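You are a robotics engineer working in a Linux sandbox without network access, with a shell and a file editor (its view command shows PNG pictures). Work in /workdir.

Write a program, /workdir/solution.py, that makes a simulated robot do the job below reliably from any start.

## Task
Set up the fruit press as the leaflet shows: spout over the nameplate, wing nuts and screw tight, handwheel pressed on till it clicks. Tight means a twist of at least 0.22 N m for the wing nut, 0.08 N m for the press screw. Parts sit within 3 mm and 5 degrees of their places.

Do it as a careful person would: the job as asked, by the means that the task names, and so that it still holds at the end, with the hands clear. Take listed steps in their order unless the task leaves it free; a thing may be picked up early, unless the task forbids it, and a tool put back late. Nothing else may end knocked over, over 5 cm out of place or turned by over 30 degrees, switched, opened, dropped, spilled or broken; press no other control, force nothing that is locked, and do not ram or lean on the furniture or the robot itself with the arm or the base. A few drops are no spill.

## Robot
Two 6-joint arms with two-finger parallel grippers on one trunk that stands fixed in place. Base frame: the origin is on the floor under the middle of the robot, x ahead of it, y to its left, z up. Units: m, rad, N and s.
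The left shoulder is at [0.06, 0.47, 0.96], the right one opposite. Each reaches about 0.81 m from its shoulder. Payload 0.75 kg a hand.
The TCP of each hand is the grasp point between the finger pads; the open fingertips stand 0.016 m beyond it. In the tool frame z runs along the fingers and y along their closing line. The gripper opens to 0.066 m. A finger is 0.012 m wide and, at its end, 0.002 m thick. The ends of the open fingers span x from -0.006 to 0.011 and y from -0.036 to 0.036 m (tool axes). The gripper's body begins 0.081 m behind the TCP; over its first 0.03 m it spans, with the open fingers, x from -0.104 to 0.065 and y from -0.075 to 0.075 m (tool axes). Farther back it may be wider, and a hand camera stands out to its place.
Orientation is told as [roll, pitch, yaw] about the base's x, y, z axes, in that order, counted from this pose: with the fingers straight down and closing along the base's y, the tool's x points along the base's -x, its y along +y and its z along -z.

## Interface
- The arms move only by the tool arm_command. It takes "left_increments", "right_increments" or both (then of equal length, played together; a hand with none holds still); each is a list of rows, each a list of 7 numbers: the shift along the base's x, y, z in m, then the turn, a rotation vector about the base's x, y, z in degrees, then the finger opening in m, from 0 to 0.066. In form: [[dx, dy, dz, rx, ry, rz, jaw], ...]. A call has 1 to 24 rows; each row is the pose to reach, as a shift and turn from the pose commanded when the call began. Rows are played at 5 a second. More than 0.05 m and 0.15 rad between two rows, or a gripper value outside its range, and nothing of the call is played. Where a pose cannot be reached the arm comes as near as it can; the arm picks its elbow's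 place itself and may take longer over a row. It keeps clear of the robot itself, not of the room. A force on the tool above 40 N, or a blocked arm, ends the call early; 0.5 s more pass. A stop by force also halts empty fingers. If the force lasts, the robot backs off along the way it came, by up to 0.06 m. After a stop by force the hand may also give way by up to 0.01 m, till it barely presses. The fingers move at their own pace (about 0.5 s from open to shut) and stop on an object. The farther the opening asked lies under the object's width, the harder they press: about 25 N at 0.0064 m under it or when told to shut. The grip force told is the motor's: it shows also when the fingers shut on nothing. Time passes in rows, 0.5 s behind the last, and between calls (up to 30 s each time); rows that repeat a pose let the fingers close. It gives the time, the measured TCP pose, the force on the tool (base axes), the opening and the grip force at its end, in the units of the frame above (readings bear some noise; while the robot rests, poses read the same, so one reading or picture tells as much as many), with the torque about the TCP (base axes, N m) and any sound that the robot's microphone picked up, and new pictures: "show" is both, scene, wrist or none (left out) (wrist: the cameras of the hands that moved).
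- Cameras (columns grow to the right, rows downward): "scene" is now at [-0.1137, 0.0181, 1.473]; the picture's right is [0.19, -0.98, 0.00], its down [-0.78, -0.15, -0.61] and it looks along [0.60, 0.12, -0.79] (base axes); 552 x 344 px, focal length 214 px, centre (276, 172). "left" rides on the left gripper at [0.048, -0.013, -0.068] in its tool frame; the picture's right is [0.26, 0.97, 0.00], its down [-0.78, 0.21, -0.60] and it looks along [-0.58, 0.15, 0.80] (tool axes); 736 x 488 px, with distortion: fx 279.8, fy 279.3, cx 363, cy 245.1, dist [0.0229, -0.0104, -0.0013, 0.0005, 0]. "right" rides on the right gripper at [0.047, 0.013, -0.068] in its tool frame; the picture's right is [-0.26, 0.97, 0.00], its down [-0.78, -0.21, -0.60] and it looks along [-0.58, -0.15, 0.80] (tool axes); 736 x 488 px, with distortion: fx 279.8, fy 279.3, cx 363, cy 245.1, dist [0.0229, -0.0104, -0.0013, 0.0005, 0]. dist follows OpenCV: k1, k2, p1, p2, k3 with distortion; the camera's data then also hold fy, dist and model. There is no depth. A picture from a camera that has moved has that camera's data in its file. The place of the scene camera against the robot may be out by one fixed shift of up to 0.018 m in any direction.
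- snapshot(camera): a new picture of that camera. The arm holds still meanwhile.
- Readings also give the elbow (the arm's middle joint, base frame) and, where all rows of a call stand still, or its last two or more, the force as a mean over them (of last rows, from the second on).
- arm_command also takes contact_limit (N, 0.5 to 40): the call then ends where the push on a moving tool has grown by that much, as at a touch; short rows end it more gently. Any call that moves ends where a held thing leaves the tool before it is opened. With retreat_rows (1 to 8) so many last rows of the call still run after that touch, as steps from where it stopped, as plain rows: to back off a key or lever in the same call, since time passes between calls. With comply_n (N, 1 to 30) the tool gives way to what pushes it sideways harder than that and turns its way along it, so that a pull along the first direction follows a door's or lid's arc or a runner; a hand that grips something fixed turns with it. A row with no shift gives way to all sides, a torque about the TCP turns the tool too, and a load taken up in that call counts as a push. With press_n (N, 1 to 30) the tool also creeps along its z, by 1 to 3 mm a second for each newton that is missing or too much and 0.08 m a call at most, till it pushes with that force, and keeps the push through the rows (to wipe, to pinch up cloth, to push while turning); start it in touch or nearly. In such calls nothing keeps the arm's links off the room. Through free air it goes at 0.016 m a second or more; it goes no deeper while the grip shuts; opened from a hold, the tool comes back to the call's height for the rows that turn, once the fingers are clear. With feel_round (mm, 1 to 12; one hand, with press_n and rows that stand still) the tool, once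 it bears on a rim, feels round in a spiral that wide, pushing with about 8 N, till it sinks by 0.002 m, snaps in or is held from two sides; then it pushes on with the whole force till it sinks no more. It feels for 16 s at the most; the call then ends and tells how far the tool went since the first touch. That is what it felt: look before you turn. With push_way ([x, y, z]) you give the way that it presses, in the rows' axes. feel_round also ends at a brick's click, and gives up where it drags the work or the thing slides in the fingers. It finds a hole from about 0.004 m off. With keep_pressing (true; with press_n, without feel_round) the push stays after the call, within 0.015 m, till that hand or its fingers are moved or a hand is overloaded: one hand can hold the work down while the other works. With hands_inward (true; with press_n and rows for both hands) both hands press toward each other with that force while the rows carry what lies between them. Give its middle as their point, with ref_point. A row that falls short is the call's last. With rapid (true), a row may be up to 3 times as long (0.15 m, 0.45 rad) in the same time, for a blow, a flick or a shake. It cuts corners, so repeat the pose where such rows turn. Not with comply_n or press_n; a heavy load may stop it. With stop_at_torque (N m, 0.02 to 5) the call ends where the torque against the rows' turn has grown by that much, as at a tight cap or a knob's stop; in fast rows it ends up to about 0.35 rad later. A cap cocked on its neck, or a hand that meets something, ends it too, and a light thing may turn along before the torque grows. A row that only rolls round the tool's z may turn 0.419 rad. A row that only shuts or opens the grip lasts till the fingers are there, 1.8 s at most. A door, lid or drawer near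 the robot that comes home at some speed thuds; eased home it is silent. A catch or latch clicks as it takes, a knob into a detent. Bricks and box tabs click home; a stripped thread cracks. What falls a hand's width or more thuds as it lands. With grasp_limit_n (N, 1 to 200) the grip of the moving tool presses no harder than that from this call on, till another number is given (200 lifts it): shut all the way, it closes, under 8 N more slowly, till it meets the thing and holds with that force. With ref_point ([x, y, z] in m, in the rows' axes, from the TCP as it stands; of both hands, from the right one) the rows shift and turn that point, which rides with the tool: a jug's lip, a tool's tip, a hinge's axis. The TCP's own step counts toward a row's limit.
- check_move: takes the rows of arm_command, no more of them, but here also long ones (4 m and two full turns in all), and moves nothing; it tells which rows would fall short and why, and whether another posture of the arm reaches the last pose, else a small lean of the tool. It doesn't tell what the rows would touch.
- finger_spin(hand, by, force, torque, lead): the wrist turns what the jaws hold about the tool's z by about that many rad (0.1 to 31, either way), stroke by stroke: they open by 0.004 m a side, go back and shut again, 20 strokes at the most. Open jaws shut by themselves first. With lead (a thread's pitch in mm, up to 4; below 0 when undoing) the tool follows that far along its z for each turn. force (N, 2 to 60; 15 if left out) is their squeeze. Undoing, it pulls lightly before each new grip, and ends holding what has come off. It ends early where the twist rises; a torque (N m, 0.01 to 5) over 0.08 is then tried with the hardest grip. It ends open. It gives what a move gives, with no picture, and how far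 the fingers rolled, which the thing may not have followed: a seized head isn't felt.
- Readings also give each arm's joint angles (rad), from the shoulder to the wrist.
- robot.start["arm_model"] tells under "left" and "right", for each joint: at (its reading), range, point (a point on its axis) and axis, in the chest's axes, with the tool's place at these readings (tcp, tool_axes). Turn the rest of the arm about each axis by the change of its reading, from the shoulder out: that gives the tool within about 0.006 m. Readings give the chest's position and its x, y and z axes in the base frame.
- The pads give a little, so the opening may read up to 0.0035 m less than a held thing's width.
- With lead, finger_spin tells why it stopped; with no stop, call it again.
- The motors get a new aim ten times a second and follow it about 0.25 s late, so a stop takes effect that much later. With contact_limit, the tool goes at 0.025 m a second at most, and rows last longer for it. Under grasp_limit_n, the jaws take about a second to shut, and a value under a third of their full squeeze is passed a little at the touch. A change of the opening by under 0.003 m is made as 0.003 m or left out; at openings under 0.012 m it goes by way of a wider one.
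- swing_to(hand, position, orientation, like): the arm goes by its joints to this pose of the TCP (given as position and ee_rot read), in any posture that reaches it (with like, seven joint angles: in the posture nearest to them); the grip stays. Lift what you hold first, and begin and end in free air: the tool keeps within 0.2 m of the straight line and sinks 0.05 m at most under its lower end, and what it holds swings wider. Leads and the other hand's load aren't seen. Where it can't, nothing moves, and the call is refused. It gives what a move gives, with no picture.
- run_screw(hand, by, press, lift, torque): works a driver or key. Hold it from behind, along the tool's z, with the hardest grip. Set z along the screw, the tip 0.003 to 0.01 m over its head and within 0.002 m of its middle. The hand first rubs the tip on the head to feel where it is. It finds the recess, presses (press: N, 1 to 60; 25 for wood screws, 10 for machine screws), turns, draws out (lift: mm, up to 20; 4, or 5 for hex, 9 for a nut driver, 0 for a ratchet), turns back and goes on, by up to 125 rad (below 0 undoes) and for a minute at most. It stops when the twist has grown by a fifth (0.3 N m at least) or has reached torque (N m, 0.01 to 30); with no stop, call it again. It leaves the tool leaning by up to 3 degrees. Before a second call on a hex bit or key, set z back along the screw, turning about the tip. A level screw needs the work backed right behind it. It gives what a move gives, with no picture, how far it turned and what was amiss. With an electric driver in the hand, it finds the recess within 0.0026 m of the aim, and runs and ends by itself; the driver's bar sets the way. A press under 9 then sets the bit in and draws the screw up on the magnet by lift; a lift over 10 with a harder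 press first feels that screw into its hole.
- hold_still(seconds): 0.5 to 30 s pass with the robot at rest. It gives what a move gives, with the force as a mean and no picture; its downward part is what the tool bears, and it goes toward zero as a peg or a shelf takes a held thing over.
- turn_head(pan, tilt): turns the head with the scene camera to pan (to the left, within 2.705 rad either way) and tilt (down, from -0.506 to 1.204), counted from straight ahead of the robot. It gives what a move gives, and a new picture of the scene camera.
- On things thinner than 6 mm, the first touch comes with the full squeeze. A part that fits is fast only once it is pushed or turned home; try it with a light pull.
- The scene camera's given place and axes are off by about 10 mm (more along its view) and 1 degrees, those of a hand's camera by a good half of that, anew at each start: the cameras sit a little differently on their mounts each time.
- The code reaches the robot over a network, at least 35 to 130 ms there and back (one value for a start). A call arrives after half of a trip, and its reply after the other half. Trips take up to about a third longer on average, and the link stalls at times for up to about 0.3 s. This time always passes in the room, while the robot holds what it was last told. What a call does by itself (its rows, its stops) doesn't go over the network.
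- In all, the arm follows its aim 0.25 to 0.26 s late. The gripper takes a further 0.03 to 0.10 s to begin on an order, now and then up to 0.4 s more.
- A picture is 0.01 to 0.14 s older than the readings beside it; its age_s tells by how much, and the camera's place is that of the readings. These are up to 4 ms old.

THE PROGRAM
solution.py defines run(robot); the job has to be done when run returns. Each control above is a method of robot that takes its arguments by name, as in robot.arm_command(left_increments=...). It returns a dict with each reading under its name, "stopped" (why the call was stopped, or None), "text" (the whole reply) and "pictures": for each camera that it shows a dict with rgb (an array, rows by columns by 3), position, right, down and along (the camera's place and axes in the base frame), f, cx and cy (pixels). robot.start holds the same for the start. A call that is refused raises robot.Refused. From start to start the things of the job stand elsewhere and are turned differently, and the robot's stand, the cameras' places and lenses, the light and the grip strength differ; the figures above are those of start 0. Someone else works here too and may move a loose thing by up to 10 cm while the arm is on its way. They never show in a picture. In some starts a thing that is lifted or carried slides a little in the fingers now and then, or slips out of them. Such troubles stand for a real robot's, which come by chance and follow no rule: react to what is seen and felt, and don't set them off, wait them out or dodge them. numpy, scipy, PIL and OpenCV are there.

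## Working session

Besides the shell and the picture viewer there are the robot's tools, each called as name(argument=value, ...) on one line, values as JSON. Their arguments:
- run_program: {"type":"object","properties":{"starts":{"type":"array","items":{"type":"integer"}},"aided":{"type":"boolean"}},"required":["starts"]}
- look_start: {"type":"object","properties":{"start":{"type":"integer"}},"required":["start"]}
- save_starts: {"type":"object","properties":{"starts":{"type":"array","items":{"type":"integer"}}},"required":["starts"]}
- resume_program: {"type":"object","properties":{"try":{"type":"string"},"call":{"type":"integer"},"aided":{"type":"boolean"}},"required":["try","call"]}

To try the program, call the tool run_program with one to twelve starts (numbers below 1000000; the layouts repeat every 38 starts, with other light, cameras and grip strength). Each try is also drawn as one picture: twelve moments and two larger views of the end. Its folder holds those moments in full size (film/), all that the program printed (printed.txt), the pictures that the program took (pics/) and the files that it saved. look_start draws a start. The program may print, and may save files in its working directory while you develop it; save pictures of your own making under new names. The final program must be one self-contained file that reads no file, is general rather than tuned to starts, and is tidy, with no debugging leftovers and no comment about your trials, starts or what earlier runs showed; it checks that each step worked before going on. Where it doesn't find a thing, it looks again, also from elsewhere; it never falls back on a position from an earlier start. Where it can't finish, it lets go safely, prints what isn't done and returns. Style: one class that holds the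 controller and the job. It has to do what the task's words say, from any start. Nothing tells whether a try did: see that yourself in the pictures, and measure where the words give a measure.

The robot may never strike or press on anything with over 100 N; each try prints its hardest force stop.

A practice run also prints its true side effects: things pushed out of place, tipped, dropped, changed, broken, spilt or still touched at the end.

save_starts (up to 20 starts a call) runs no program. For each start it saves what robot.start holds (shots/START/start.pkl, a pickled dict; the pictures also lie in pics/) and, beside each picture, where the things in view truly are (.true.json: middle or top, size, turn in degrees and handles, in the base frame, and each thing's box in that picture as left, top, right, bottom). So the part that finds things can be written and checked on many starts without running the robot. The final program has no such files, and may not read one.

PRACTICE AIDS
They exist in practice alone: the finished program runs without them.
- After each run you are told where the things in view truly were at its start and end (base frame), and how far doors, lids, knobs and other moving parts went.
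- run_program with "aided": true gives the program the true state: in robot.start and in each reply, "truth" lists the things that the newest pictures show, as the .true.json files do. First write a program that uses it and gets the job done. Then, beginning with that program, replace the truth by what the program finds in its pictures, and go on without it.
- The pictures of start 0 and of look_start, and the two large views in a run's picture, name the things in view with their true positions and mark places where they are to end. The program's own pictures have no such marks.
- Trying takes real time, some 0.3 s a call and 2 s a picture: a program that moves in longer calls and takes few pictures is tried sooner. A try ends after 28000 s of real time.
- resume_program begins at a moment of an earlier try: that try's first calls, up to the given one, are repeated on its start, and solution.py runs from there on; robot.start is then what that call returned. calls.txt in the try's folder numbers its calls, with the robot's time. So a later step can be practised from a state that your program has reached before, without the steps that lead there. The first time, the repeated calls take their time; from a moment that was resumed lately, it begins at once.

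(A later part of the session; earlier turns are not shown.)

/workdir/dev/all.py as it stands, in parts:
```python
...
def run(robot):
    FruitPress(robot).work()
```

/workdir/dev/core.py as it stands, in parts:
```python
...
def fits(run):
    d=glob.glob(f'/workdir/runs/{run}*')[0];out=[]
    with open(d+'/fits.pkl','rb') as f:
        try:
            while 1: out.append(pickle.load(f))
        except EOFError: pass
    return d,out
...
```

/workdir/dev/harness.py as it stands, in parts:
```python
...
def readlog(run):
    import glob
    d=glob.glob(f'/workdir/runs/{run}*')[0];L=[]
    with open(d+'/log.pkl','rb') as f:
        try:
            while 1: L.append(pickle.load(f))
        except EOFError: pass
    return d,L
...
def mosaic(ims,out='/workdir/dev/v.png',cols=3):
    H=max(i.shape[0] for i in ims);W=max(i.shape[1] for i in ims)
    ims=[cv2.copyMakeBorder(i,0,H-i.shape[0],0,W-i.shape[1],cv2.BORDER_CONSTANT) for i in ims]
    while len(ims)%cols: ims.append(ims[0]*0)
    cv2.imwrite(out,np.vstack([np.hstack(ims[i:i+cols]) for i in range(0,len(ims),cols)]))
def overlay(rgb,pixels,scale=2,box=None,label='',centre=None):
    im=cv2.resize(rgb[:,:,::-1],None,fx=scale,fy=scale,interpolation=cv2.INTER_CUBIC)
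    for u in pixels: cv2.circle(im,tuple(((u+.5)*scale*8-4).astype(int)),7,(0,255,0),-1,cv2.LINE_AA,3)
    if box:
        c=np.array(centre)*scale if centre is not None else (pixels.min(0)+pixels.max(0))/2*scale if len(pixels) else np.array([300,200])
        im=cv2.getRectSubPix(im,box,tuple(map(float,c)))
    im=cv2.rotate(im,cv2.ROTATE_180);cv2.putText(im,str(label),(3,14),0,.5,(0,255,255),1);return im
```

run_program(starts=[114,132,124,115,116,118], aided=true)

```text
start 114: the program ran to its end; ended at 542 s after 375 calls; force stops 0; side effects: none; picture: runs/037_start114/film.png
truly, at the start (base frame, m): press base middle [0.58, 0.089, 0.833], turned -100.0 degrees; juice pan middle [0.633, 0.354, 0.752], turned 106.0 degrees; slatted basket middle [0.67, -0.123, 0.775], turned -87.0 degrees; apple pulp bag middle [0.675, -0.282, 0.77], turned 57.0 degrees; pressing plate middle [0.632, 0.524, 0.763], turned 24.0 degrees; thrust block middle [0.44, 0.34, 0.753], turned 38.0 degrees; press beam middle [0.412, 0.063, 0.752], turned -98.0 degrees; wing nut middle [0.43, 0.501, 0.75], turned -102.0 degrees; wing nut middle [0.482, -0.371, 0.75], turned -67.0 degrees; press screw middle [0.555, -0.255, 0.751], turned 173.0 degrees; handwheel middle [0.436, -0.142, 0.75], turned 169.0 degrees; screw holder middle [0.546, -0.175, 0.765], turned -90.0 degrees
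truly, at the end (base frame, m): press base middle [0.428, 0.109, 0.833], turned -129.0 degrees; juice pan middle [0.633, 0.351, 0.752], turned 106.0 degrees; slatted basket middle [0.67, -0.123, 0.775], turned -87.0 degrees; apple pulp bag middle [0.675, -0.282, 0.77], turned 57.0 degrees; pressing plate middle [0.632, 0.524, 0.763], turned 24.0 degrees; thrust block middle [0.44, 0.34, 0.753], turned 38.0 degrees; press beam middle [0.46, 0.452, 0.752], turned 0.0 degrees; wing nut middle [0.43, 0.501, 0.75], turned -102.0 degrees; wing nut middle [0.482, -0.371, 0.75], turned -67.0 degrees; press screw middle [0.555, -0.255, 0.751], turned 173.0 degrees; handwheel middle [0.436, -0.142, 0.75], turned 169.0 degrees
put on the pan: the press is not where it was
put on the pan: the press is not where it was
put on the pan: the press is not where it was
put on the pan: the press is not where it was
put on the pan: the press is not where it was
put on the pan: the press is not where it was
Not done: put on the pan; put on the basket; put on the bag; put on the plate; put on the block; put on the beam; put on the nut1; tighten the nut1; put on the nut2; tighten the nut2; put on the screw; tighten the screw; put on the wheel; press the handwheel home

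start 132: the program ran to its end; ended at 1498 s after 984 calls; force stops 0; side effects: none; picture: runs/037_start132/film.png
truly, at the start (base frame, m): press base middle [0.426, -0.032, 0.833], turned -95.0 degrees; juice pan middle [0.551, 0.318, 0.752], turned 83.0 degrees; slatted basket middle [0.321, -0.402, 0.775], turned 116.0 degrees; apple pulp bag middle [0.491, -0.269, 0.77], turned -98.0 degrees; pressing plate middle [0.364, 0.401, 0.763], turned -83.0 degrees; thrust block middle [0.279, 0.267, 0.753], turned 10.0 degrees; press beam middle [0.28, -0.022, 0.752], turned -94.0 degrees; wing nut middle [0.431, 0.173, 0.75], turned -161.0 degrees; wing nut middle [0.335, 0.144, 0.75], turned -70.0 degrees; press screw middle [0.549, -0.436, 0.751], turned 102.0 degrees; handwheel middle [0.313, -0.225, 0.75], turned -46.0 degrees; screw holder middle [0.396, -0.275, 0.765], turned -90.0 degrees; fruit press leaflet middle [0.707, -0.028, 0.873], turned -91.0 degrees
truly, at the end (base frame, m): press base middle [0.392, -0.057, 0.833], turned -92.0 degrees; juice pan middle [0.377, -0.057, 0.782], turned -91.0 degrees; slatted basket middle [0.393, -0.056, 0.809], turned -148.0 degrees; pressing plate middle [0.393, -0.056, 0.839], turned 71.0 degrees; thrust block middle [0.393, -0.057, 0.865], turned 68.0 degrees; press beam middle [0.391, -0.056, 0.902], turned -92.0 degrees; wing nut middle [0.389, -0.157, 0.916], turned -89.0 degrees; wing nut middle [0.394, 0.043, 0.916], turned -61.0 degrees; press screw middle [0.391, -0.056, 0.913], turned 180.0 degrees; handwheel middle [0.391, -0.056, 0.944], turned -136.0 degrees; screw holder middle [0.396, -0.275, 0.765], turned -90.0 degrees
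put on the basket: the press is not where it was
put on the basket: the press is not where it was
put on the basket: the arm was stopped on its way
put on the beam: the press is not where it was
The fruit press is set up.

start 124: the program ran to its end; ended at 478 s after 337 calls; force stops 0; side effects: none; picture: runs/037_start124/film.png
truly, at the start (base frame, m): press base middle [0.6, 0.171, 0.833], turned -107.0 degrees; juice pan middle [0.619, 0.433, 0.752], turned -85.0 degrees; slatted basket middle [0.638, -0.076, 0.775], turned 79.0 degrees; apple pulp bag middle [0.405, -0.237, 0.77], turned -9.0 degrees; pressing plate middle [0.462, 0.443, 0.763], turned -80.0 degrees; thrust block middle [0.365, 0.397, 0.753], turned 101.0 degrees; press beam middle [0.386, 0.161, 0.752], turned -92.0 degrees; wing nut middle [0.497, 0.59, 0.75], turned 36.0 degrees; wing nut middle [0.402, -0.327, 0.75], turned 10.0 degrees; press screw middle [0.445, -0.049, 0.751], turned -171.0 degrees; handwheel middle [0.693, -0.209, 0.75], turned 72.0 degrees; screw holder middle [0.496, -0.175, 0.765], turned -90.0 degrees
truly, at the end (base frame, m): press base middle [0.396, 0.057, 0.833], turned -92.0 degrees; juice pan middle [0.624, 0.43, 0.752], turned -85.0 degrees; slatted basket middle [0.638, -0.076, 0.775], turned 79.0 degrees; apple pulp bag middle [0.405, -0.237, 0.77], turned -9.0 degrees; pressing plate middle [0.462, 0.443, 0.763], turned -80.0 degrees; thrust block middle [0.365, 0.397, 0.753], turned 101.0 degrees; press beam middle [0.433, 0.532, 0.752], turned -1.0 degrees; wing nut middle [0.402, -0.327, 0.75], turned 10.0 degrees; press screw middle [0.513, -0.305, 0.751], turned -158.0 degrees; handwheel middle [0.693,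 -0.209, 0.75], turned 72.0 degrees
put on the pan: the press is not where it was
put on the pan: the press is not where it was
put on the pan: no free way
put on the pan: the press is not where it was
put on the pan: the press is not where it was
put on the pan: no free way
Not done: put on the pan; put on the basket; put on the bag; put on the plate; put on the block; put on the beam; put on the nut1; tighten the nut1; put on the nut2; tighten the nut2; put on the screw; tighten the screw; put on the wheel; press the handwheel home

start 115: the program ran to its end; ended at 1421 s after 928 calls; force stops 0; side effects: none; picture: runs/037_start115/film.png
truly, at the start (base frame, m): press base middle [0.517, -0.043, 0.833], turned -94.0 degrees; juice pan middle [0.581, 0.215, 0.752], turned -60.0 degrees; slatted basket middle [0.33, -0.384, 0.775], turned -169.0 degrees; apple pulp bag middle [0.566, -0.452, 0.77], turned -21.0 degrees; pressing plate middle [0.497, 0.39, 0.763], turned -71.0 degrees; thrust block middle [0.391, 0.279, 0.753], turned -103.0 degrees; press beam middle [0.352, 0.0, 0.752], turned -99.0 degrees; wing nut middle [0.366, 0.39, 0.75], turned -120.0 degrees; wing nut middle [0.592, -0.339, 0.75], turned 37.0 degrees; press screw middle [0.366, -0.217, 0.751], turned -87.0 degrees; handwheel middle [0.405, -0.501, 0.75], turned 62.0 degrees; screw holder middle [0.446, -0.325, 0.765], turned -90.0 degrees
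truly, at the end (base frame, m): press base middle [0.372, -0.038, 0.833], turned -89.0 degrees; juice pan middle [0.357, -0.038, 0.782], turned -92.0 degrees; slatted basket middle [0.373, -0.039, 0.809], turned -106.0 degrees; pressing plate middle [0.373, -0.04, 0.839], turned -138.0 degrees; thrust block middle [0.373, -0.04, 0.865], turned -88.0 degrees; press beam middle [0.373, -0.038, 0.902], turned 90.0 degrees; wing nut middle [0.371, 0.062, 0.916], turned 122.0 degrees; wing nut middle [0.373, -0.138, 0.916], turned 31.0 degrees; press screw middle [0.373, -0.038, 0.913], turned 150.0 degrees; handwheel middle [0.373, -0.038, 0.944], turned 122.0 degrees; screw holder middle [0.446, -0.325, 0.765], turned -90.0 degrees
tighten the nut2: the nut2 is not on its thread
tighten the nut2: the nut2 is not on its thread
put on the screw: the arm was stopped on its way
The fruit press is set up.

start 116: the program ran to its end; ended at 547 s after 384 calls; force stops 0; side effects: none; picture: runs/037_start116/film.png
truly, at the start (base frame, m): press base middle [0.519, 0.024, 0.833], turned 106.0 degrees; juice pan middle [0.526, 0.358, 0.752], turned 165.0 degrees; slatted basket middle [0.424, -0.214, 0.775], turned 32.0 degrees; apple pulp bag middle [0.58, -0.381, 0.77], turned -79.0 degrees; pressing plate middle [0.329, 0.408, 0.763], turned 174.0 degrees; thrust block middle [0.334, 0.309, 0.753], turned -134.0 degrees; press beam middle [0.301, 0.027, 0.752], turned -89.0 degrees; wing nut middle [0.342, 0.211, 0.75], turned 28.0 degrees; wing nut middle [0.453, -0.412, 0.75], turned -7.0 degrees; press screw middle [0.296, -0.438, 0.751], turned 91.0 degrees; handwheel middle [0.296, -0.279, 0.75], turned 5.0 degrees; screw holder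 middle [0.396, -0.325, 0.765], turned -90.0 degrees
truly, at the end (base frame, m): press base middle [0.367, 0.023, 0.833], turned 93.0 degrees; juice pan middle [0.525, 0.361, 0.752], turned 166.0 degrees; slatted basket middle [0.424, -0.214, 0.775], turned 32.0 degrees; apple pulp bag middle [0.58, -0.381, 0.77], turned -79.0 degrees; pressing plate middle [0.329, 0.408, 0.763], turned 174.0 degrees; thrust block middle [0.334, 0.309, 0.753], turned -134.0 degrees; press beam middle [0.523, 0.225, 0.752], turned -22.0 degrees; wing nut middle [0.342, 0.211, 0.75], turned 28.0 degrees; wing nut middle [0.453, -0.412, 0.75], turned -7.0 degrees; press screw middle [0.296, -0.438, 0.751], turned 91.0 degrees; handwheel middle [0.296, -0.279, 0.75], turned 5.0 degrees; screw holder middle [0.396, -0.325, 0.765], turned -90.0 degrees
put on the pan: the press is not where it was
put on the pan: the press is not where it was
put on the pan: the press is not where it was
put on the pan: the press is not where it was
put on the pan: the press is not where it was
put on the pan: the press is not where it was
Not done: put on the pan; put on the basket; put on the bag; put on the plate; put on the block; put on the beam; put on the nut1; tighten the nut1; put on the nut2; tighten the nut2; put on the screw; tighten the screw; put on the wheel; press the handwheel home

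start 118: the program ran to its end; ended at 612 s after 397 calls; force stops 0; side effects: none; picture: runs/037_start118/film.png
truly, at the start (base frame, m): press base middle [0.545, 0.11, 0.833], turned 179.0 degrees; juice pan middle [0.567, 0.346, 0.752], turned -70.0 degrees; slatted basket middle [0.563, -0.133, 0.775], turned 79.0 degrees; apple pulp bag middle [0.591, -0.344, 0.77], turned 70.0 degrees; pressing plate middle [0.471, 0.524, 0.763], turned 61.0 degrees; thrust block middle [0.411, 0.34, 0.753], turned -18.0 degrees; press beam middle [0.355, 0.072, 0.752], turned 99.0 degrees; wing nut middle [0.312, 0.312, 0.75], turned 70.0 degrees; wing nut middle [0.325, -0.167, 0.75], turned 101.0 degrees; press screw middle [0.437, -0.346, 0.751], turned 159.0 degrees; handwheel middle [0.393, -0.145, 0.75], turned 31.0 degrees; screw holder middle [0.446, -0.225, 0.765], turned -90.0 degrees
truly, at the end (base frame, m): press base middle [0.34, 0.042, 0.833], turned 98.0 degrees; juice pan middle [0.563, 0.329, 0.752], turned -67.0 degrees; slatted basket middle [0.563, -0.133, 0.775], turned 79.0 degrees; apple pulp bag middle [0.591, -0.344, 0.77], turned 70.0 degrees; pressing plate middle [0.471, 0.524, 0.763], turned 61.0 degrees; thrust block middle [0.411, 0.34, 0.753], turned -18.0 degrees; press beam middle [0.393, 0.443, 0.752], turned -180.0 degrees; wing nut middle [0.312, 0.312, 0.75], turned 70.0 degrees; wing nut middle [0.325, -0.167, 0.75], turned 101.0 degrees; press screw middle [0.437, -0.346, 0.751], turned 159.0 degrees; handwheel middle [0.393, -0.145, 0.75], turned 31.0 degrees; screw holder middle [0.446, -0.225, 0.765], turned -90.0 degrees
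put on the pan: the press is not where it was
put on the pan: no free way
put on the pan: the arm was stopped on its way
put on the pan: the press is not where it was
put on the pan: the press is not where it was
put on the pan: the press is not where it was
Not done: put on the pan; put on the basket; put on the bag; put on the plate; put on the block; put on the beam; put on the nut1; tighten the nut1; put on the nut2; tighten the nut2; put on the screw; tighten the screw; put on the wheel; press the handwheel home
```

```bash
cd /workdir; for s in 114 124 116 118; do echo == $s; sed -n '/MARK nameplatef/,/TROUBLE/p' runs/037_start$s/dev.txt | cut -c1-150 | tail -12; done; for s in 132 115; do echo == $s; grep -E "TROUBLE|MARK|SEATED|STOP" runs/037_start$s/dev.txt | cut -c1-170; done
```

```text
== 114
126 sight left pan 0.55 106 1.9 True [ 0.9 -0.7 -0.4]
127 settle True 1 [-0.3  0.4  8.3 -0.  -0.3 -0.4] -> [ 0.1  0.4  0.4  0.   0.1 -0.1]
132 descend 5 [ 0.2 -0.2 -0.2 -0.1 -0.  -0.1] [0.4 0.1 1. ]
132 settle True 0 [ 0.2 -0.2 -0.2 -0.1 -0.  -0.1] -> [ 0.2 -0.2 -0.2 -0.1 -0.  -0.1]
135 hold pan 0.92 38 [0.1 0.2 0.2 0.8 0.2 0.1] w 0.0038
138 hold pan 0.9 38 [-0.  -0.  -0.2  0.  -0.1  0.6] w 0.0038
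138 sight left base 1.0 18 0.8 False [0. 0. 0.]
141 descend 3 [ 0.6 -0.7 -0.7 -0.2 -0.1 -0.2] [ 5.8 -6.2 -3.1]
142 hold pan 0.91 37 [ 0.4 -0.1  0.2 -0.1 -0.4 -0.3] w 0.0038
142 sight left base 0.94 17 1.0 False [0. 0. 0.]
143 descend 1 [-0.3  1.2 -1.8  0.5  0.4 -0.1] [-4.1  5.4 -0.7]
143 TROUBLE put on the pan the press is not where it was
== 124
172 sight left pan 0.66 167 1.1 True [0.5 0.1 0.2]
173 settle True 1 [ 0.  -0.1  8.6  0.1  0.  -0.3] -> [ 0.2 -0.1  1.   0.1 -0.   0.1]
177 descend 4 [-0.6  0.8 -1.1 -0.2  0.1  0.2] [-4.2  0.1  1.4]
177 settle True 0 [-0.6  0.8 -1.1 -0.2  0.1  0.2] -> [-0.6  0.8 -1.1 -0.2  0.1  0.2]
180 hold pan 0.82 59 [-2.2 -0.3 -0.6 -1.2  1.2  0.3] w 0.0039
183 hold pan 0.85 58 [ 0.   0.2 -0.6  0.7  1.1 -0.2] w 0.0039
183 sight left base 0.65 20 2.5 False [0. 0. 0.]
186 descend 3 [ 0.4  0.5  0.1 -0.1 -0.  -0.1] [-2.4  3.1 -1.5]
187 hold pan 0.85 58 [-0.2 -0.2  0.1 -0.1  0.2 -0.1] w 0.0039
187 sight left base 0.68 19 2.7 False [0. 0. 0.]
189 descend 2 [-0.6  0.9  0.1  0.2  0.2 -0.1] [-3.3  3.1 -1.4]
189 TROUBLE put on the pan the press is not where it was
== 116
145 sight left pan 0.59 101 1.6 True [ 0.9  0.2 -0.4]
148 settle True 3 [ 0.3 -2.5  8.2  0.   0.  -0.1] -> [ 1.2  0.  -0.3 -0.1 -0.2 -0.1]
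152 descend 4 [-0.2  0.4  0.3 -0.1  0.1  0.3] [-3.1  0.7  0.2]
152 settle True 0 [-0.2  0.4  0.3 -0.1  0.1  0.3] -> [-0.2  0.4  0.3 -0.1  0.1  0.3]
155 hold pan 0.72 43 [-0.8  0.1  0.3 -0.   0.5  0.9] w 0.0034
157 hold pan 0.72 43 [-0.5 -0.5  0.4 -0.3  1.   0.7] w 0.0034
157 sight left base 0.87 21 0.6 False [0. 0. 0.]
158 descend 1 [-2.7  2.5 -0.1  0.4  0.3 -0. ] [-2.9  2.8 -2. ]
159 hold pan 0.77 36 [-0.4 -0.3  0.  -0.2  0.7  0.4] w 0.0034
159 sight left base 0.93 16 0.4 False [0. 0. 0.]
160 descend 1 [-1.   2.5 -0.2  0.3  0.2  0.1] [-4.1  4.8 -1.8]
160 TROUBLE put on the pan the press is not where it was
== 118
190 sight left pan 0.55 149 0.9 True [0.3 0.3 0. ]
191 settle True 1 [ 1.6 -0.6  7.7  0.1 -0.4  0.1] -> [ 0.1 -0.4  0.3 -0.   0.2  0. ]
194 descend 3 [ 0.8  0.4  0.8  0.  -0.3  0.2] [1.6 0.9 1. ]
194 settle True 0 [ 0.8  0.4  0.8  0.  -0.3  0.2] -> [ 0.8  0.4  0.8  0.  -0.3  0.2]
197 hold pan 0.78 47 [ 0.7  0.  -2.5  1.2  2.1 -2.5] w 0.0032
200 hold pan 0.8 47 [ 0.5  0.1 -1.1  1.2  1.4 -1.6] w 0.0031
200 sight left base 0.61 18 0.5 False [0. 0. 0.]
201 descend 1 [-1.7  0.5  0.7  0.3  0.4 -0.1] [-4.   5.1 -1.8]
202 hold pan 0.81 47 [-0.   0.1 -0.1  0.1  0.1  0. ] w 0.0031
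202 sight left base 0.76 17 0.5 False [0. 0. 0.]
204 descend 2 [-0.4 -0.5 -0.9 -0.1  0.   0.1] [-5.1  4.6 -2.3]
204 TROUBLE put on the pan the press is not where it was
== 132
27 MARK partsf 45.4 []
78 MARK reachd 121.2 []
92 MARK nameplatef 150.6 []
139 SEATED pan [ 0.4  0.7 -0.8  0.2 -0.2  0.4] 0.09569472648659348
139 MARK panp 225.1 [([0.3, 0.0, 1.0], 0.782, 0)]
162 TROUBLE put on the basket the press is not where it was
204 TROUBLE put on the basket the press is not where it was
243 STOP ['heard: thud', 'stopped in row 8 (right hand): the held thing left the tool; the commanded pose is now the measured one']
243 TROUBLE put on the basket the arm was stopped on its way
280 SEATED basket [ -1.1   1.    1.    0.1  -0.  149.9] 0.22704720976505002
280 MARK basketp 403.9 [([-1.0, 1.0, -56.0], 0.809, 0)]
319 SEATED bag [ -0.8  -0.7  -1.4  -1.6   1.4 120.1] 1.904856846196806
319 MARK bagp 445.3 [([-2.0, -0.1, -8.0], 0.804, 0)]
361 SEATED plate [  -0.2    0.3   -0.9   -0.3    0.3 -120. ] 0.4424302341018251
361 MARK platep 498.6 [([-1.0, 1.0, 163.0], 0.839, 0)]
406 SEATED block [-0.1  0.  -0.8 -0.1  0.3 45.1] 0.4801777304838314
406 MARK blockp 548.0 [([0.0, 0.0, 160.0], 0.865, 0)]
423 TROUBLE put on the beam the press is not where it was
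480 SEATED beam [-0.5 -0.5 -0.9  0.   0.1 -0. ] 0.21349046945051547
480 MARK beamp 638.8 [([-1.0, -1.0, 0.0], 0.902, 0)]
512 SEATED nut1 [ 0.5  1.1  6.1 -0.4  0.  45.2] 0.5275298830664127
512 MARK nut1p 672.0 [([-100.0, -0.5, 46.0], 0.923, 0)]
651 SEATED nut1 [   0.1    0.6   -0.1    0.3   -0.1 -149.7] 0.2543078205218245
651 MARK nut1t 920.0 [([-100.0, -1.5, 31.0], 0.916, 0)]
688 SEATED nut2 [   0.7    0.7    6.5    0.     1.2 -164.5] 0.6635032073941528
688 MARK nut2p 963.7 [([100.0, 0.5, 16.0], 0.923, 0), ([-100.0, -1.5, 31.0], 0.916, 0)]
811 SEATED nut2 [ 0.8  0.1 -0.4 -0.3 -0.4  2. ] 0.565636134882619
811 MARK nut2t 1197.3 [([100.0, 0.5, 3.0], 0.916, 0), ([-100.0, -0.5, 31.0], 0.916, 0)]
846 SEATED screw [  0.3  -0.6  10.1  -0.1   0.3 149.7] 0.4442863289523925
846 MARK screwp 1236.9 [([-1.0, -1.0, -30.0], 0.923, 0)]
940 SEATED screw [ 0.1 -0.3 -0.9 -0.1  0.1 91.5] 0.3622560351976886
940 MARK screwt 1437.8 [([-1.0, -1.0, -88.0], 0.913, 0)]
968 SEATED wheel [ -0.2  -0.    0.9  -0.5   0.5 135. ] 0.7225728947362287
968 MARK wheelp 1473.8 [([-1.0, -1.0, -43.0], 0.945, 0)]
979 STOP ['heard: snap']
983 SEATED wheel [ -0.1  -0.    0.7  -0.4   0.6 135. ] 0.7514589781540347
983 MARK homep 1493.9 []
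984 MARK withdraww 1498.3 []
== 115
27 MARK partsf 45.6 []
111 MARK reachd 175.8 []
125 MARK nameplatef 206.1 []
163 SEATED pan [ 0.  -0.3  0.3 -1.7 -0.8 -2.3] 1.7548613037729235
163 MARK panp 251.6 [([0.5, -0.0, -3.0], 0.782, 0)]
193 SEATED basket [  0.7   0.8   0.9  -0.2   0.1 149.9] 0.06101668484496842
193 MARK basketp 290.1 [([1.0, 1.0, -17.0], 0.809, 0)]
228 SEATED bag [ -0.1  -1.2  -1.4  -1.5   1.5 119.9] 1.6019381890996438
228 MARK bagp 329.5 [([0.0, 0.0, 100.0], 0.804, 0)]
265 SEATED plate [ 1.2  0.9 -0.9  0.4 -0.5 15. ] 0.7238233302869065
265 MARK platep 374.6 [([1.0, 1.0, -49.0], 0.839, 0)]
299 SEATED block [ 0.7 -0.  -0.9 -0.2  0.2 30. ] 0.1994996564900276
299 MARK blockp 414.0 [([2.0, 1.0, 1.0], 0.865, 0)]
333 SEATED beam [ -0.7   0.   -1.2  -0.3   0.8 179.6] 0.40023034266504565
333 MARK beamp 454.3 [([-1.0, 1.0, 180.0], 0.902, 0)]
363 SEATED nut1 [-0.   0.6  6.1  0.4 -0.1 45.1] 0.5516208295325062
363 MARK nut1p 488.4 [([-100.0, 0.7, -135.0], 0.923, 0)]
513 SEATED nut1 [-0.2  0.7 -0.7  0.7 -0.5 31.3] 1.021393755602977
513 MARK nut1t 747.0 [([-100.0, 0.7, -149.0], 0.916, 0)]
545 SEATED nut2 [ -0.    0.8   6.2   0.1  -0.8 134.1] 0.8445789425212074
545 MARK nut2p 784.5 [([-100.0, 0.7, -149.0], 0.916, 0), ([100.0, -0.7, 135.0], 0.923, 0)]
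677 TROUBLE tighten the nut2 the nut2 is not on its thread
686 TROUBLE tighten the nut2 the nut2 is not on its thread
713 SEATED nut2 [ -0.2  -0.4   0.4   0.2   0.5 120.2] 0.4077014457667392
713 MARK nut2t 1066.8 [([-100.0, 0.7, -149.0], 0.916, 0), ([100.0, -0.7, 120.0], 0.916, 0)]
726 STOP ['stopped in row 6 (right hand): the held thing left the tool; the commanded pose is now the measured one']
726 TROUBLE put on the screw the arm was stopped on its way
772 SEATED screw [-0.8  0.4  9.9 -0.1 -0.1 60.6] 0.21336006006518454
772 MARK screwp 1148.0 [([0.0, 1.0, -120.0], 0.923, 0)]
800 STOP ['stopped in row 13 (right hand): the torque grew by the amount asked; the commanded pose is now the measured on']
838 STOP ['stopped in row 8 (right hand): the torque grew by the amount asked; the commanded pose is now the measured one']
864 STOP ['stopped in row 4 (right hand): the torque grew by the amount asked; the commanded pose is now the measured one']
883 SEATED screw [-0.4 -1.   0.2  0.   0.  59.9] 0.16158220374901408
883 MARK screwt 1363.5 [([0.0, 1.0, -121.0], 0.913, 0)]
915 SEATED wheel [  0.6   0.9   1.1  -0.3   0.1 135.1] 0.1818302326564749
915 MARK wheelp 1399.9 [([0.0, 1.0, -149.0], 0.945, 0)]
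923 STOP ['heard: snap']
927 SEATED wheel [  0.7   0.9   0.8  -0.2  -0.1 135.1] 0.21299779592507695
927 MARK homep 1416.2 []
928 MARK withdraww 1420.7 []
```

```bash
cd /workdir; python3 -c "
import sys;sys.path.insert(0,'dev')
from core import *
ims=[]
def g(run,ns):
    d,F=fits(run)
    for n in ns:
        for f in glob.glob(f'{d}/im{n:04d}_*.png'):
            fs=[x for x in F if x[0]==n];px=np.vstack([x[4] for x in fs]+[np.zeros((0,2))])
            ims.append(overlay(cv2.imread(f)[:,:,::-1],px,.8,None,f'{run[-3:]} {n} '+' '.join(f'{x[2]}{x[3]:.2f}' for x in fs)))
g('037_start114',[138]);g('037_start116',[157]);g('037_start118',[200]);g('037_start132',range(155,162));g('037_start132',range(416,423))
mosaic(ims[:9])
"; sed -n '/MARK panp/,/TROUBLE/p' runs/037_start132/dev.txt | tail -14| cut -c1-150;  sed -n '/MARK blockp/,/TROUBLE/p' runs/037_start132/dev.txt | tail -14| cut -c1-150; sed -n '/MARK nut2p/,/MARK nut2t/p' runs/037_start115/dev.txt | tail -70| cut -c1-120
```

```text
150 descend 4 [ 0.2 -0.2 -0.4  0.1 -0.   0. ] [1.4 0.5 2.1]
150 settle True 0 [ 0.2 -0.2 -0.4  0.1 -0.   0. ] -> [ 0.2 -0.2 -0.4  0.1 -0.   0. ]
153 hold basket 0.81 48 [-0.5  0.1 -0.6  0.1 -0.4  0. ] w 0.0074
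156 hold basket 0.82 48 [ 0.1 -0.1 -0.4  0.1  0.2  0. ] w 0.0074
156 sight right base 0.99 17 0.1 False [0. 0. 0.]
156 sight right pan 0.44 38 0.2 False [0. 0. 0.]
156 sight right pan 0.44 38 0.2 False [0. 0. 0.]
159 descend 3 [ 0.9  0.7  0.6  0.3 -0.3  0.1] [ 1.4  0.8 -0.5]
160 hold basket 0.82 48 [-0.  -0.1  0.1 -0.2  0.   0. ] w 0.0074
160 sight right base 0.98 17 0.2 False [0. 0. 0.]
160 sight right pan 0.46 37 0.3 False [0. 0. 0.]
160 sight right pan 0.46 37 0.3 False [0. 0. 0.]
162 descend 2 [-0.  -0.6  0.  -0.2 -0.  -0.3] [-2.  -2.4 -0.4]
162 TROUBLE put on the basket the press is not where it was
410 sight left beam 0.88 155 0.7 True [0.3 0.  0.2]
411 settle True 1 [-0.9 -1.   7.1 -0.2  0.6 -0.3] -> [-0.1 -1.   0.1 -0.4  0.2  0.1]
414 descend 3 [-0.6  1.   0.   0.2  0.2 -0.2] [-4.   3.1  4. ]
414 settle True 0 [-0.6  1.   0.   0.2  0.2 -0.2] -> [-0.6  1.   0.   0.2  0.2 -0.2]
417 hold beam 0.86 156 [ 2.4  0.  -0.  -0.5 -0.3  0.2] w 0.0318
419 hold beam 0.88 156 [-1.2  0.  -0.   0.1 -0.1 -0. ] w 0.0318
419 sight left base 1.0 19 0.7 False [0. 0. 0.]
419 sight left pan 0.77 21 0.6 False [0. 0. 0.]
421 descend 2 [ 1.   0.3 -0.6  0.2 -0.   0.2] [ 5.9 -7.2 -2.2]
422 hold beam 0.88 156 [-0.1 -0.   0.  -0.1  0.   0. ] w 0.0318
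422 sight left base 1.0 20 0.6 False [0. 0. 0.]
422 sight left pan 0.75 22 0.5 False [0. 0. 0.]
423 descend 1 [-0.3  0.9 -3.6  0.4  0.5 -0. ] [ 5.  -6.9 -3. ]
423 TROUBLE put on the beam the press is not where it was
607 sight right beam 0.87 169 1.1 True [0.3 0.1 0.1]
607 sight right nut2 0.89 84 0.2 True [-0.1  0.1  0.1]
607 settle True 0 [ 0.1  0.7  0.9 -0.5 -0.4 -0.5] -> [ 0.1  0.7  0.9 -0.5 -0.4 -0.5]
610 STROKE 3.14 0.03 3.4 [0.3 0.2 0.1] 0.0165
614 sight right beam 0.85 170 0.3 True [-0.1 -0.  -0. ]
614 sight right nut2 0.87 85 0.1 True [ 0. -0.  0.]
614 settle True 0 [ 0.6  0.6  1.3 -0.6 -0.3 -0.7] -> [ 0.6  0.6  1.3 -0.6 -0.3 -0.7]
617 STROKE 3.14 0.1 2.8 [2.3 0.8 0.4] 0.0165
621 sight right beam 0.86 168 0.3 True [-0.   0.1  0. ]
621 sight right nut2 0.9 80 0.4 True [ 0.2  0.1 -0.3]
621 settle True 0 [ 0.1  0.7  1.1 -0.6 -0.3 -0.6] -> [ 0.1  0.7  1.1 -0.6 -0.3 -0.6]
631 STROKE 3.07 0.08 1.8 [1.2 1.1 0.7] 0.0165
635 sight right beam 0.83 155 0.2 True [ 0.1 -0.1  0. ]
635 sight right nut2 0.88 81 0.1 True [-0.  -0.   0.1]
635 settle True 0 [ 0.4  1.   1.  -0.7 -0.4 -0.7] -> [ 0.4  1.   1.  -0.7 -0.4 -0.7]
646 STROKE 3.2 0.06 1.3 [0.  0.5 0.2] 0.0165
650 sight right beam 0.88 168 0.3 True [ 0.  -0.1 -0.1]
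650 sight right nut2 0.9 81 0.0 True [ 0.  0. -0.]
650 settle True 0 [-0.4  0.4  1.6 -1.1 -0.2 -0.3] -> [-0.4  0.4  1.6 -1.1 -0.2 -0.3]
654 more 0.18 0.045 0.07013211584839556
655 more 0.21 0.079 0.10013211584839561
656 more 0.21 0.105 0.13013211584839562
657 more 0.25 0.127 0.16013211584839576
658 more 0.27 0.159 0.1901321158483958
659 more 0.25 0.187 0.22013211584839584
660 more 0.28 0.218 0.2501321158483958
661 more 0.33 0.239 0.28013211584839587
662 more 0.35 0.269 0.310132115848396
663 more 0.31 0.3 0.3401321158483961
664 more 0.27 0.328 0.37013211584839606
665 more 0.23 0.363 0.40013211584839625
666 more 0.29 0.391 0.43013211584839645
667 more 0.22 0.429 0.46013211584839653
668 more 0.2 0.463 0.4901321158483966
669 more 0.01 0.517 0.5201321158483967
670 more 0.11 0.534 0.5501321158483967
671 more 0.26 0.543 0.5801321158483967
672 more 0.36 0.564 0.6101321158483968
673 more 0.38 0.592 0.6401321158483968
674 more 0.42 0.616 0.6701321158483968
674 STROKE 1.27 0.42 0.7 [-4.6 -5.1 -0.8] 0.0152
677 sight right beam 0.9 27 0.5 True [ 0.4  0.2 -0.3]
677 sight right nut2 0.54 79 0.6 False [0. 0. 0.]
677 TROUBLE tighten the nut2 the nut2 is not on its thread
683 sight right base 0.86 195 1.6 True [ 0.3  0.3 -1.4]
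685 sight right base 0.83 109 1.2 True [ 0.5  0.2 -0.5]
686 sight right beam 0.76 144 1.0 True [-0.1  0.1  0.4]
686 sight right nut2 0.51 80 1.9 False [0. 0. 0.]
686 TROUBLE tighten the nut2 the nut2 is not on its thread
692 sight right base 0.88 200 0.9 True [-0. -0. -1.]
694 sight right base 0.95 105 1.0 True [-0.3  0.   0.9]
695 sight right beam 0.93 44 0.3 True [-0.1  0.   0.2]
695 sight right nut2 0.9 78 0.9 True [-0.1  0.4  0.1]
696 settle True 1 [ 0.5 -0.5 19.  -0.3  0.3  6.7] -> [-0.4 -0.3  0.4  0.2  0.   0.2]
699 descend 3 [-0.2 -0.6 -0.1 -0.2  0.1 -0.1] [-0.2 -1.1  1.5]
699 settle True 0 [-0.2 -0.6 -0.1 -0.2  0.1 -0.1] -> [-0.2 -0.6 -0.1 -0.2  0.1 -0.1]
702 more 0.24 0.567 0.5976158584598018
703 more 0.17 0.613 0.627615858459802
704 more 0.03 0.644 0.657615858459802
705 more 0.05 0.675 0.6876158584598018
706 more 0.25 0.689 0.7176158584598018
707 more 0.41 0.703 0.747615858459802
707 STROKE 0.48 0.41 0.5 [-2.8 -2.5  4.5] 0.017
710 sight right beam 1.0 41 0.9 True [ 0.4  0.1 -0.4]
710 sight right nut2 0.95 71 0.6 True [-0.2  0.2  0.4]
713 sight right base 0.94 102 0.6 True [-0.2  0.2  0.3]
713 sight right beam 0.69 120 0.5 True [ 0.1  0.1 -0.3]
713 sight right nut2 0.9 78 0.3 True [ 0.1 -0.  -0.1]
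713 SEATED nut2 [ -0.2  -0.4   0.4   0.2   0.5 120.2] 0.4077014457667392
713 MARK nut2t 1066.8 [([-100.0, 0.7, -149.0], 0.916, 0), ([100.0, -0.7, 120.0], 0.916, 0)]
```

View /workdir/dev/v.png

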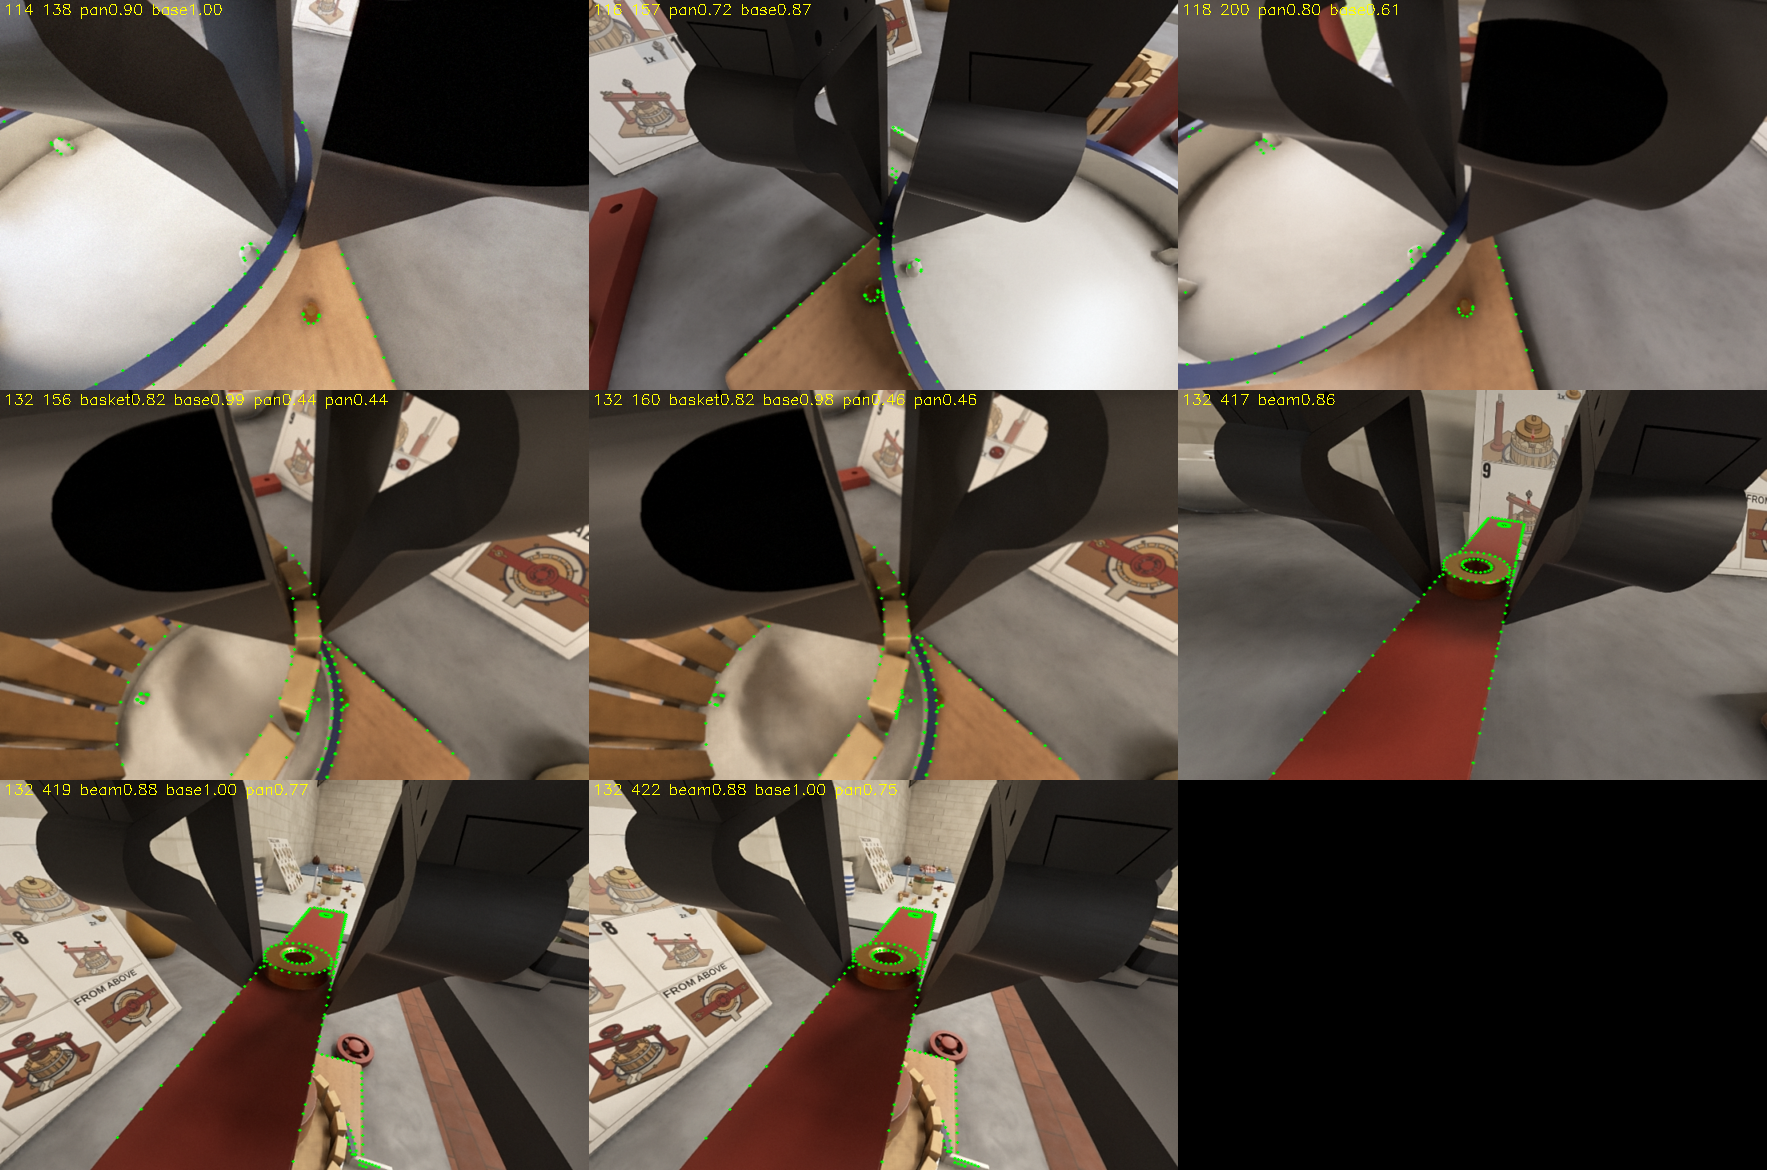

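```bash
cd /workdir; python3 -c "
import sys;sys.path.insert(0,'dev')
from core import *
d,F=fits('037_start115');ims=[]
for n in (650,677,686,695,710,713):
    f=glob.glob(f'{d}/im{n:04d}_*.png')[0];x=[x for x in F if x[0]==n and x[2]=='nut2'][-1];ims.append(overlay(cv2.imread(f)[:,:,::-1],x[4],3,(520,400),f'{n} {x[3]:.2f}'))
mosaic(ims)
d,L=readlog('037_start115')
for n in (650,654,660,668,674,677,686,695,707): print(n,[t['yaw'] for t in L[n][2]['truth'] if t['name']=='wing nut' and t['centre'][1]<0])
"; sed -n '/MARK screwp/,/MARK screwt/p' runs/037_start115/dev.txt | grep -E "STROKE|more|STOP" | cut -c1-100| tr '\n' '|';echo; sed -n '/MARK screwp/,/MARK screwt/p' runs/037_start132/dev.txt | grep -E "STROKE|more|STOP" | cut -c1-60| tr '\n' '|'; grep -E "more" runs/037_start132/dev.txt | cut -d' ' -f1,3,4 | tr '\n' '|'
```

```text
650 [83.0]
654 [43.0]
660 [38.0]
668 [36.0]
674 [32.0]
677 [32.0]
686 [32.0]
695 [32.0]
707 [31.0]
785 STROKE 4.76 0.04 10.5 [-2.  -1.9 -7.7] 0.024|793 STROKE 5.23 0.04 8.9 [-1.9 -2.4 -3.8] 0.024|800 STOP ['stopped in row 13 (right hand): the torque grew by the amount asked; the commanded pose i|801 more 0.03 -1.223 -1.2123720077841504|802 more 0.03 -1.192 -1.1823720077841506|803 more 0.03 -1.166 -1.1523720077841506|804 more 0.04 -1.138 -1.1223720077841506|805 more 0.01 -1.105 -1.0923720077841506|807 STROKE 5.22 0.02 7.5 [-0.3  0.3  1.3] 0.024|814 STROKE 4.2 0.05 6.0 [-0.3 -1.1  0.8] 0.024|822 STROKE 5.25 0.0 4.9 [1.9 2.  0.8] 0.024|829 STROKE 5.24 0.0 3.4 [ 1.1  2.2 -1.2] 0.0243|838 STOP ['stopped in row 8 (right hand): the torque grew by the amount asked; the commanded pose is|839 more 0.05 -2.414 -2.404928946126197|840 more 0.05 -2.386 -2.3749289461261966|841 more 0.04 -2.356 -2.3449289461261964|842 more 0.03 -2.33 -2.3149289461261966|843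 more 0.03 -2.3 -2.284928946126197|857 STROKE 5.19 0.02 1.9 [ 0.8  0.1 -0.3] 0.0243|864 STOP ['stopped in row 4 (right hand): the torque grew by the amount asked; the commanded pose is|865 more 0.06 -1.71 -1.6950887271394262|866 more 0.0 -1.677 -1.6650887271394261|867 more 0.06 -1.646 -1.635088727139426|868 more 0.02 -1.616 -1.6050887271394263|869 more 0.04 -1.587 -1.5750887271394263|877 STROKE 2.79 0.56 0.4 [-2.4 -4.4 -2.6] 0.025|
857 STROKE 4.21 0.02 10.0 [ 2.1  2.4 -0.3] 0.0241|865 STROKE 5.23 0.03 8.6 [ 1.9  0.6 -2.5] 0.0241|872 STROKE 5.24 0.06 7.1 [ 0.2 -0.9 -1.7] 0.0241|879 STROKE 5.23 0.02 5.6 [ 2.4  3.  -0.1] 0.0241|887 STROKE 5.24 0.04 4.2 [-1.  -0.2 -2.9] 0.0241|894 STROKE 5.23 0.03 2.7 [2.9 3.6 0.8] 0.0241|916 STROKE 5.16 0.05 1.3 [1.8 1.8 0.3] 0.0241|931 more 0.15 1.337 1.3542130649005921|932 more 0.14 1.36 1.3842130649005921|933 more 0.2 1.396 1.4142130649005922|934 more 0.27 1.408 1.4442130649005924|934 STROKE 3.19 0.27 0.1 [3.5 3.7 3.4] 0.0241|631 0.32 0.316|632 0.33 0.339|633 0.33 0.37|634 0.27 0.41|635 0.31 0.436|636 0.27 0.463|637 0.24 0.499|638 0.25 0.531|639 0.29 0.56|640 0.18 0.604|641 0.04 0.639|642 0.11 0.665|643 0.22 0.679|644 0.37 0.696|645 0.44 0.719|792 0.28 2.374|793 0.3 2.396|794 0.28 2.429|795 0.23 2.47|796 0.25 2.485|797 0.25 2.522|798 0.27 2.553|799 0.08 2.608|800 0.1 2.63|801 0.11 2.66|802 0.28 2.674|803 0.36 2.691|804 0.39 2.717|805 0.43 2.745|931 0.15 1.337|932 0.14 1.36|933 0.2 1.396|934 0.27 1.408|
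```

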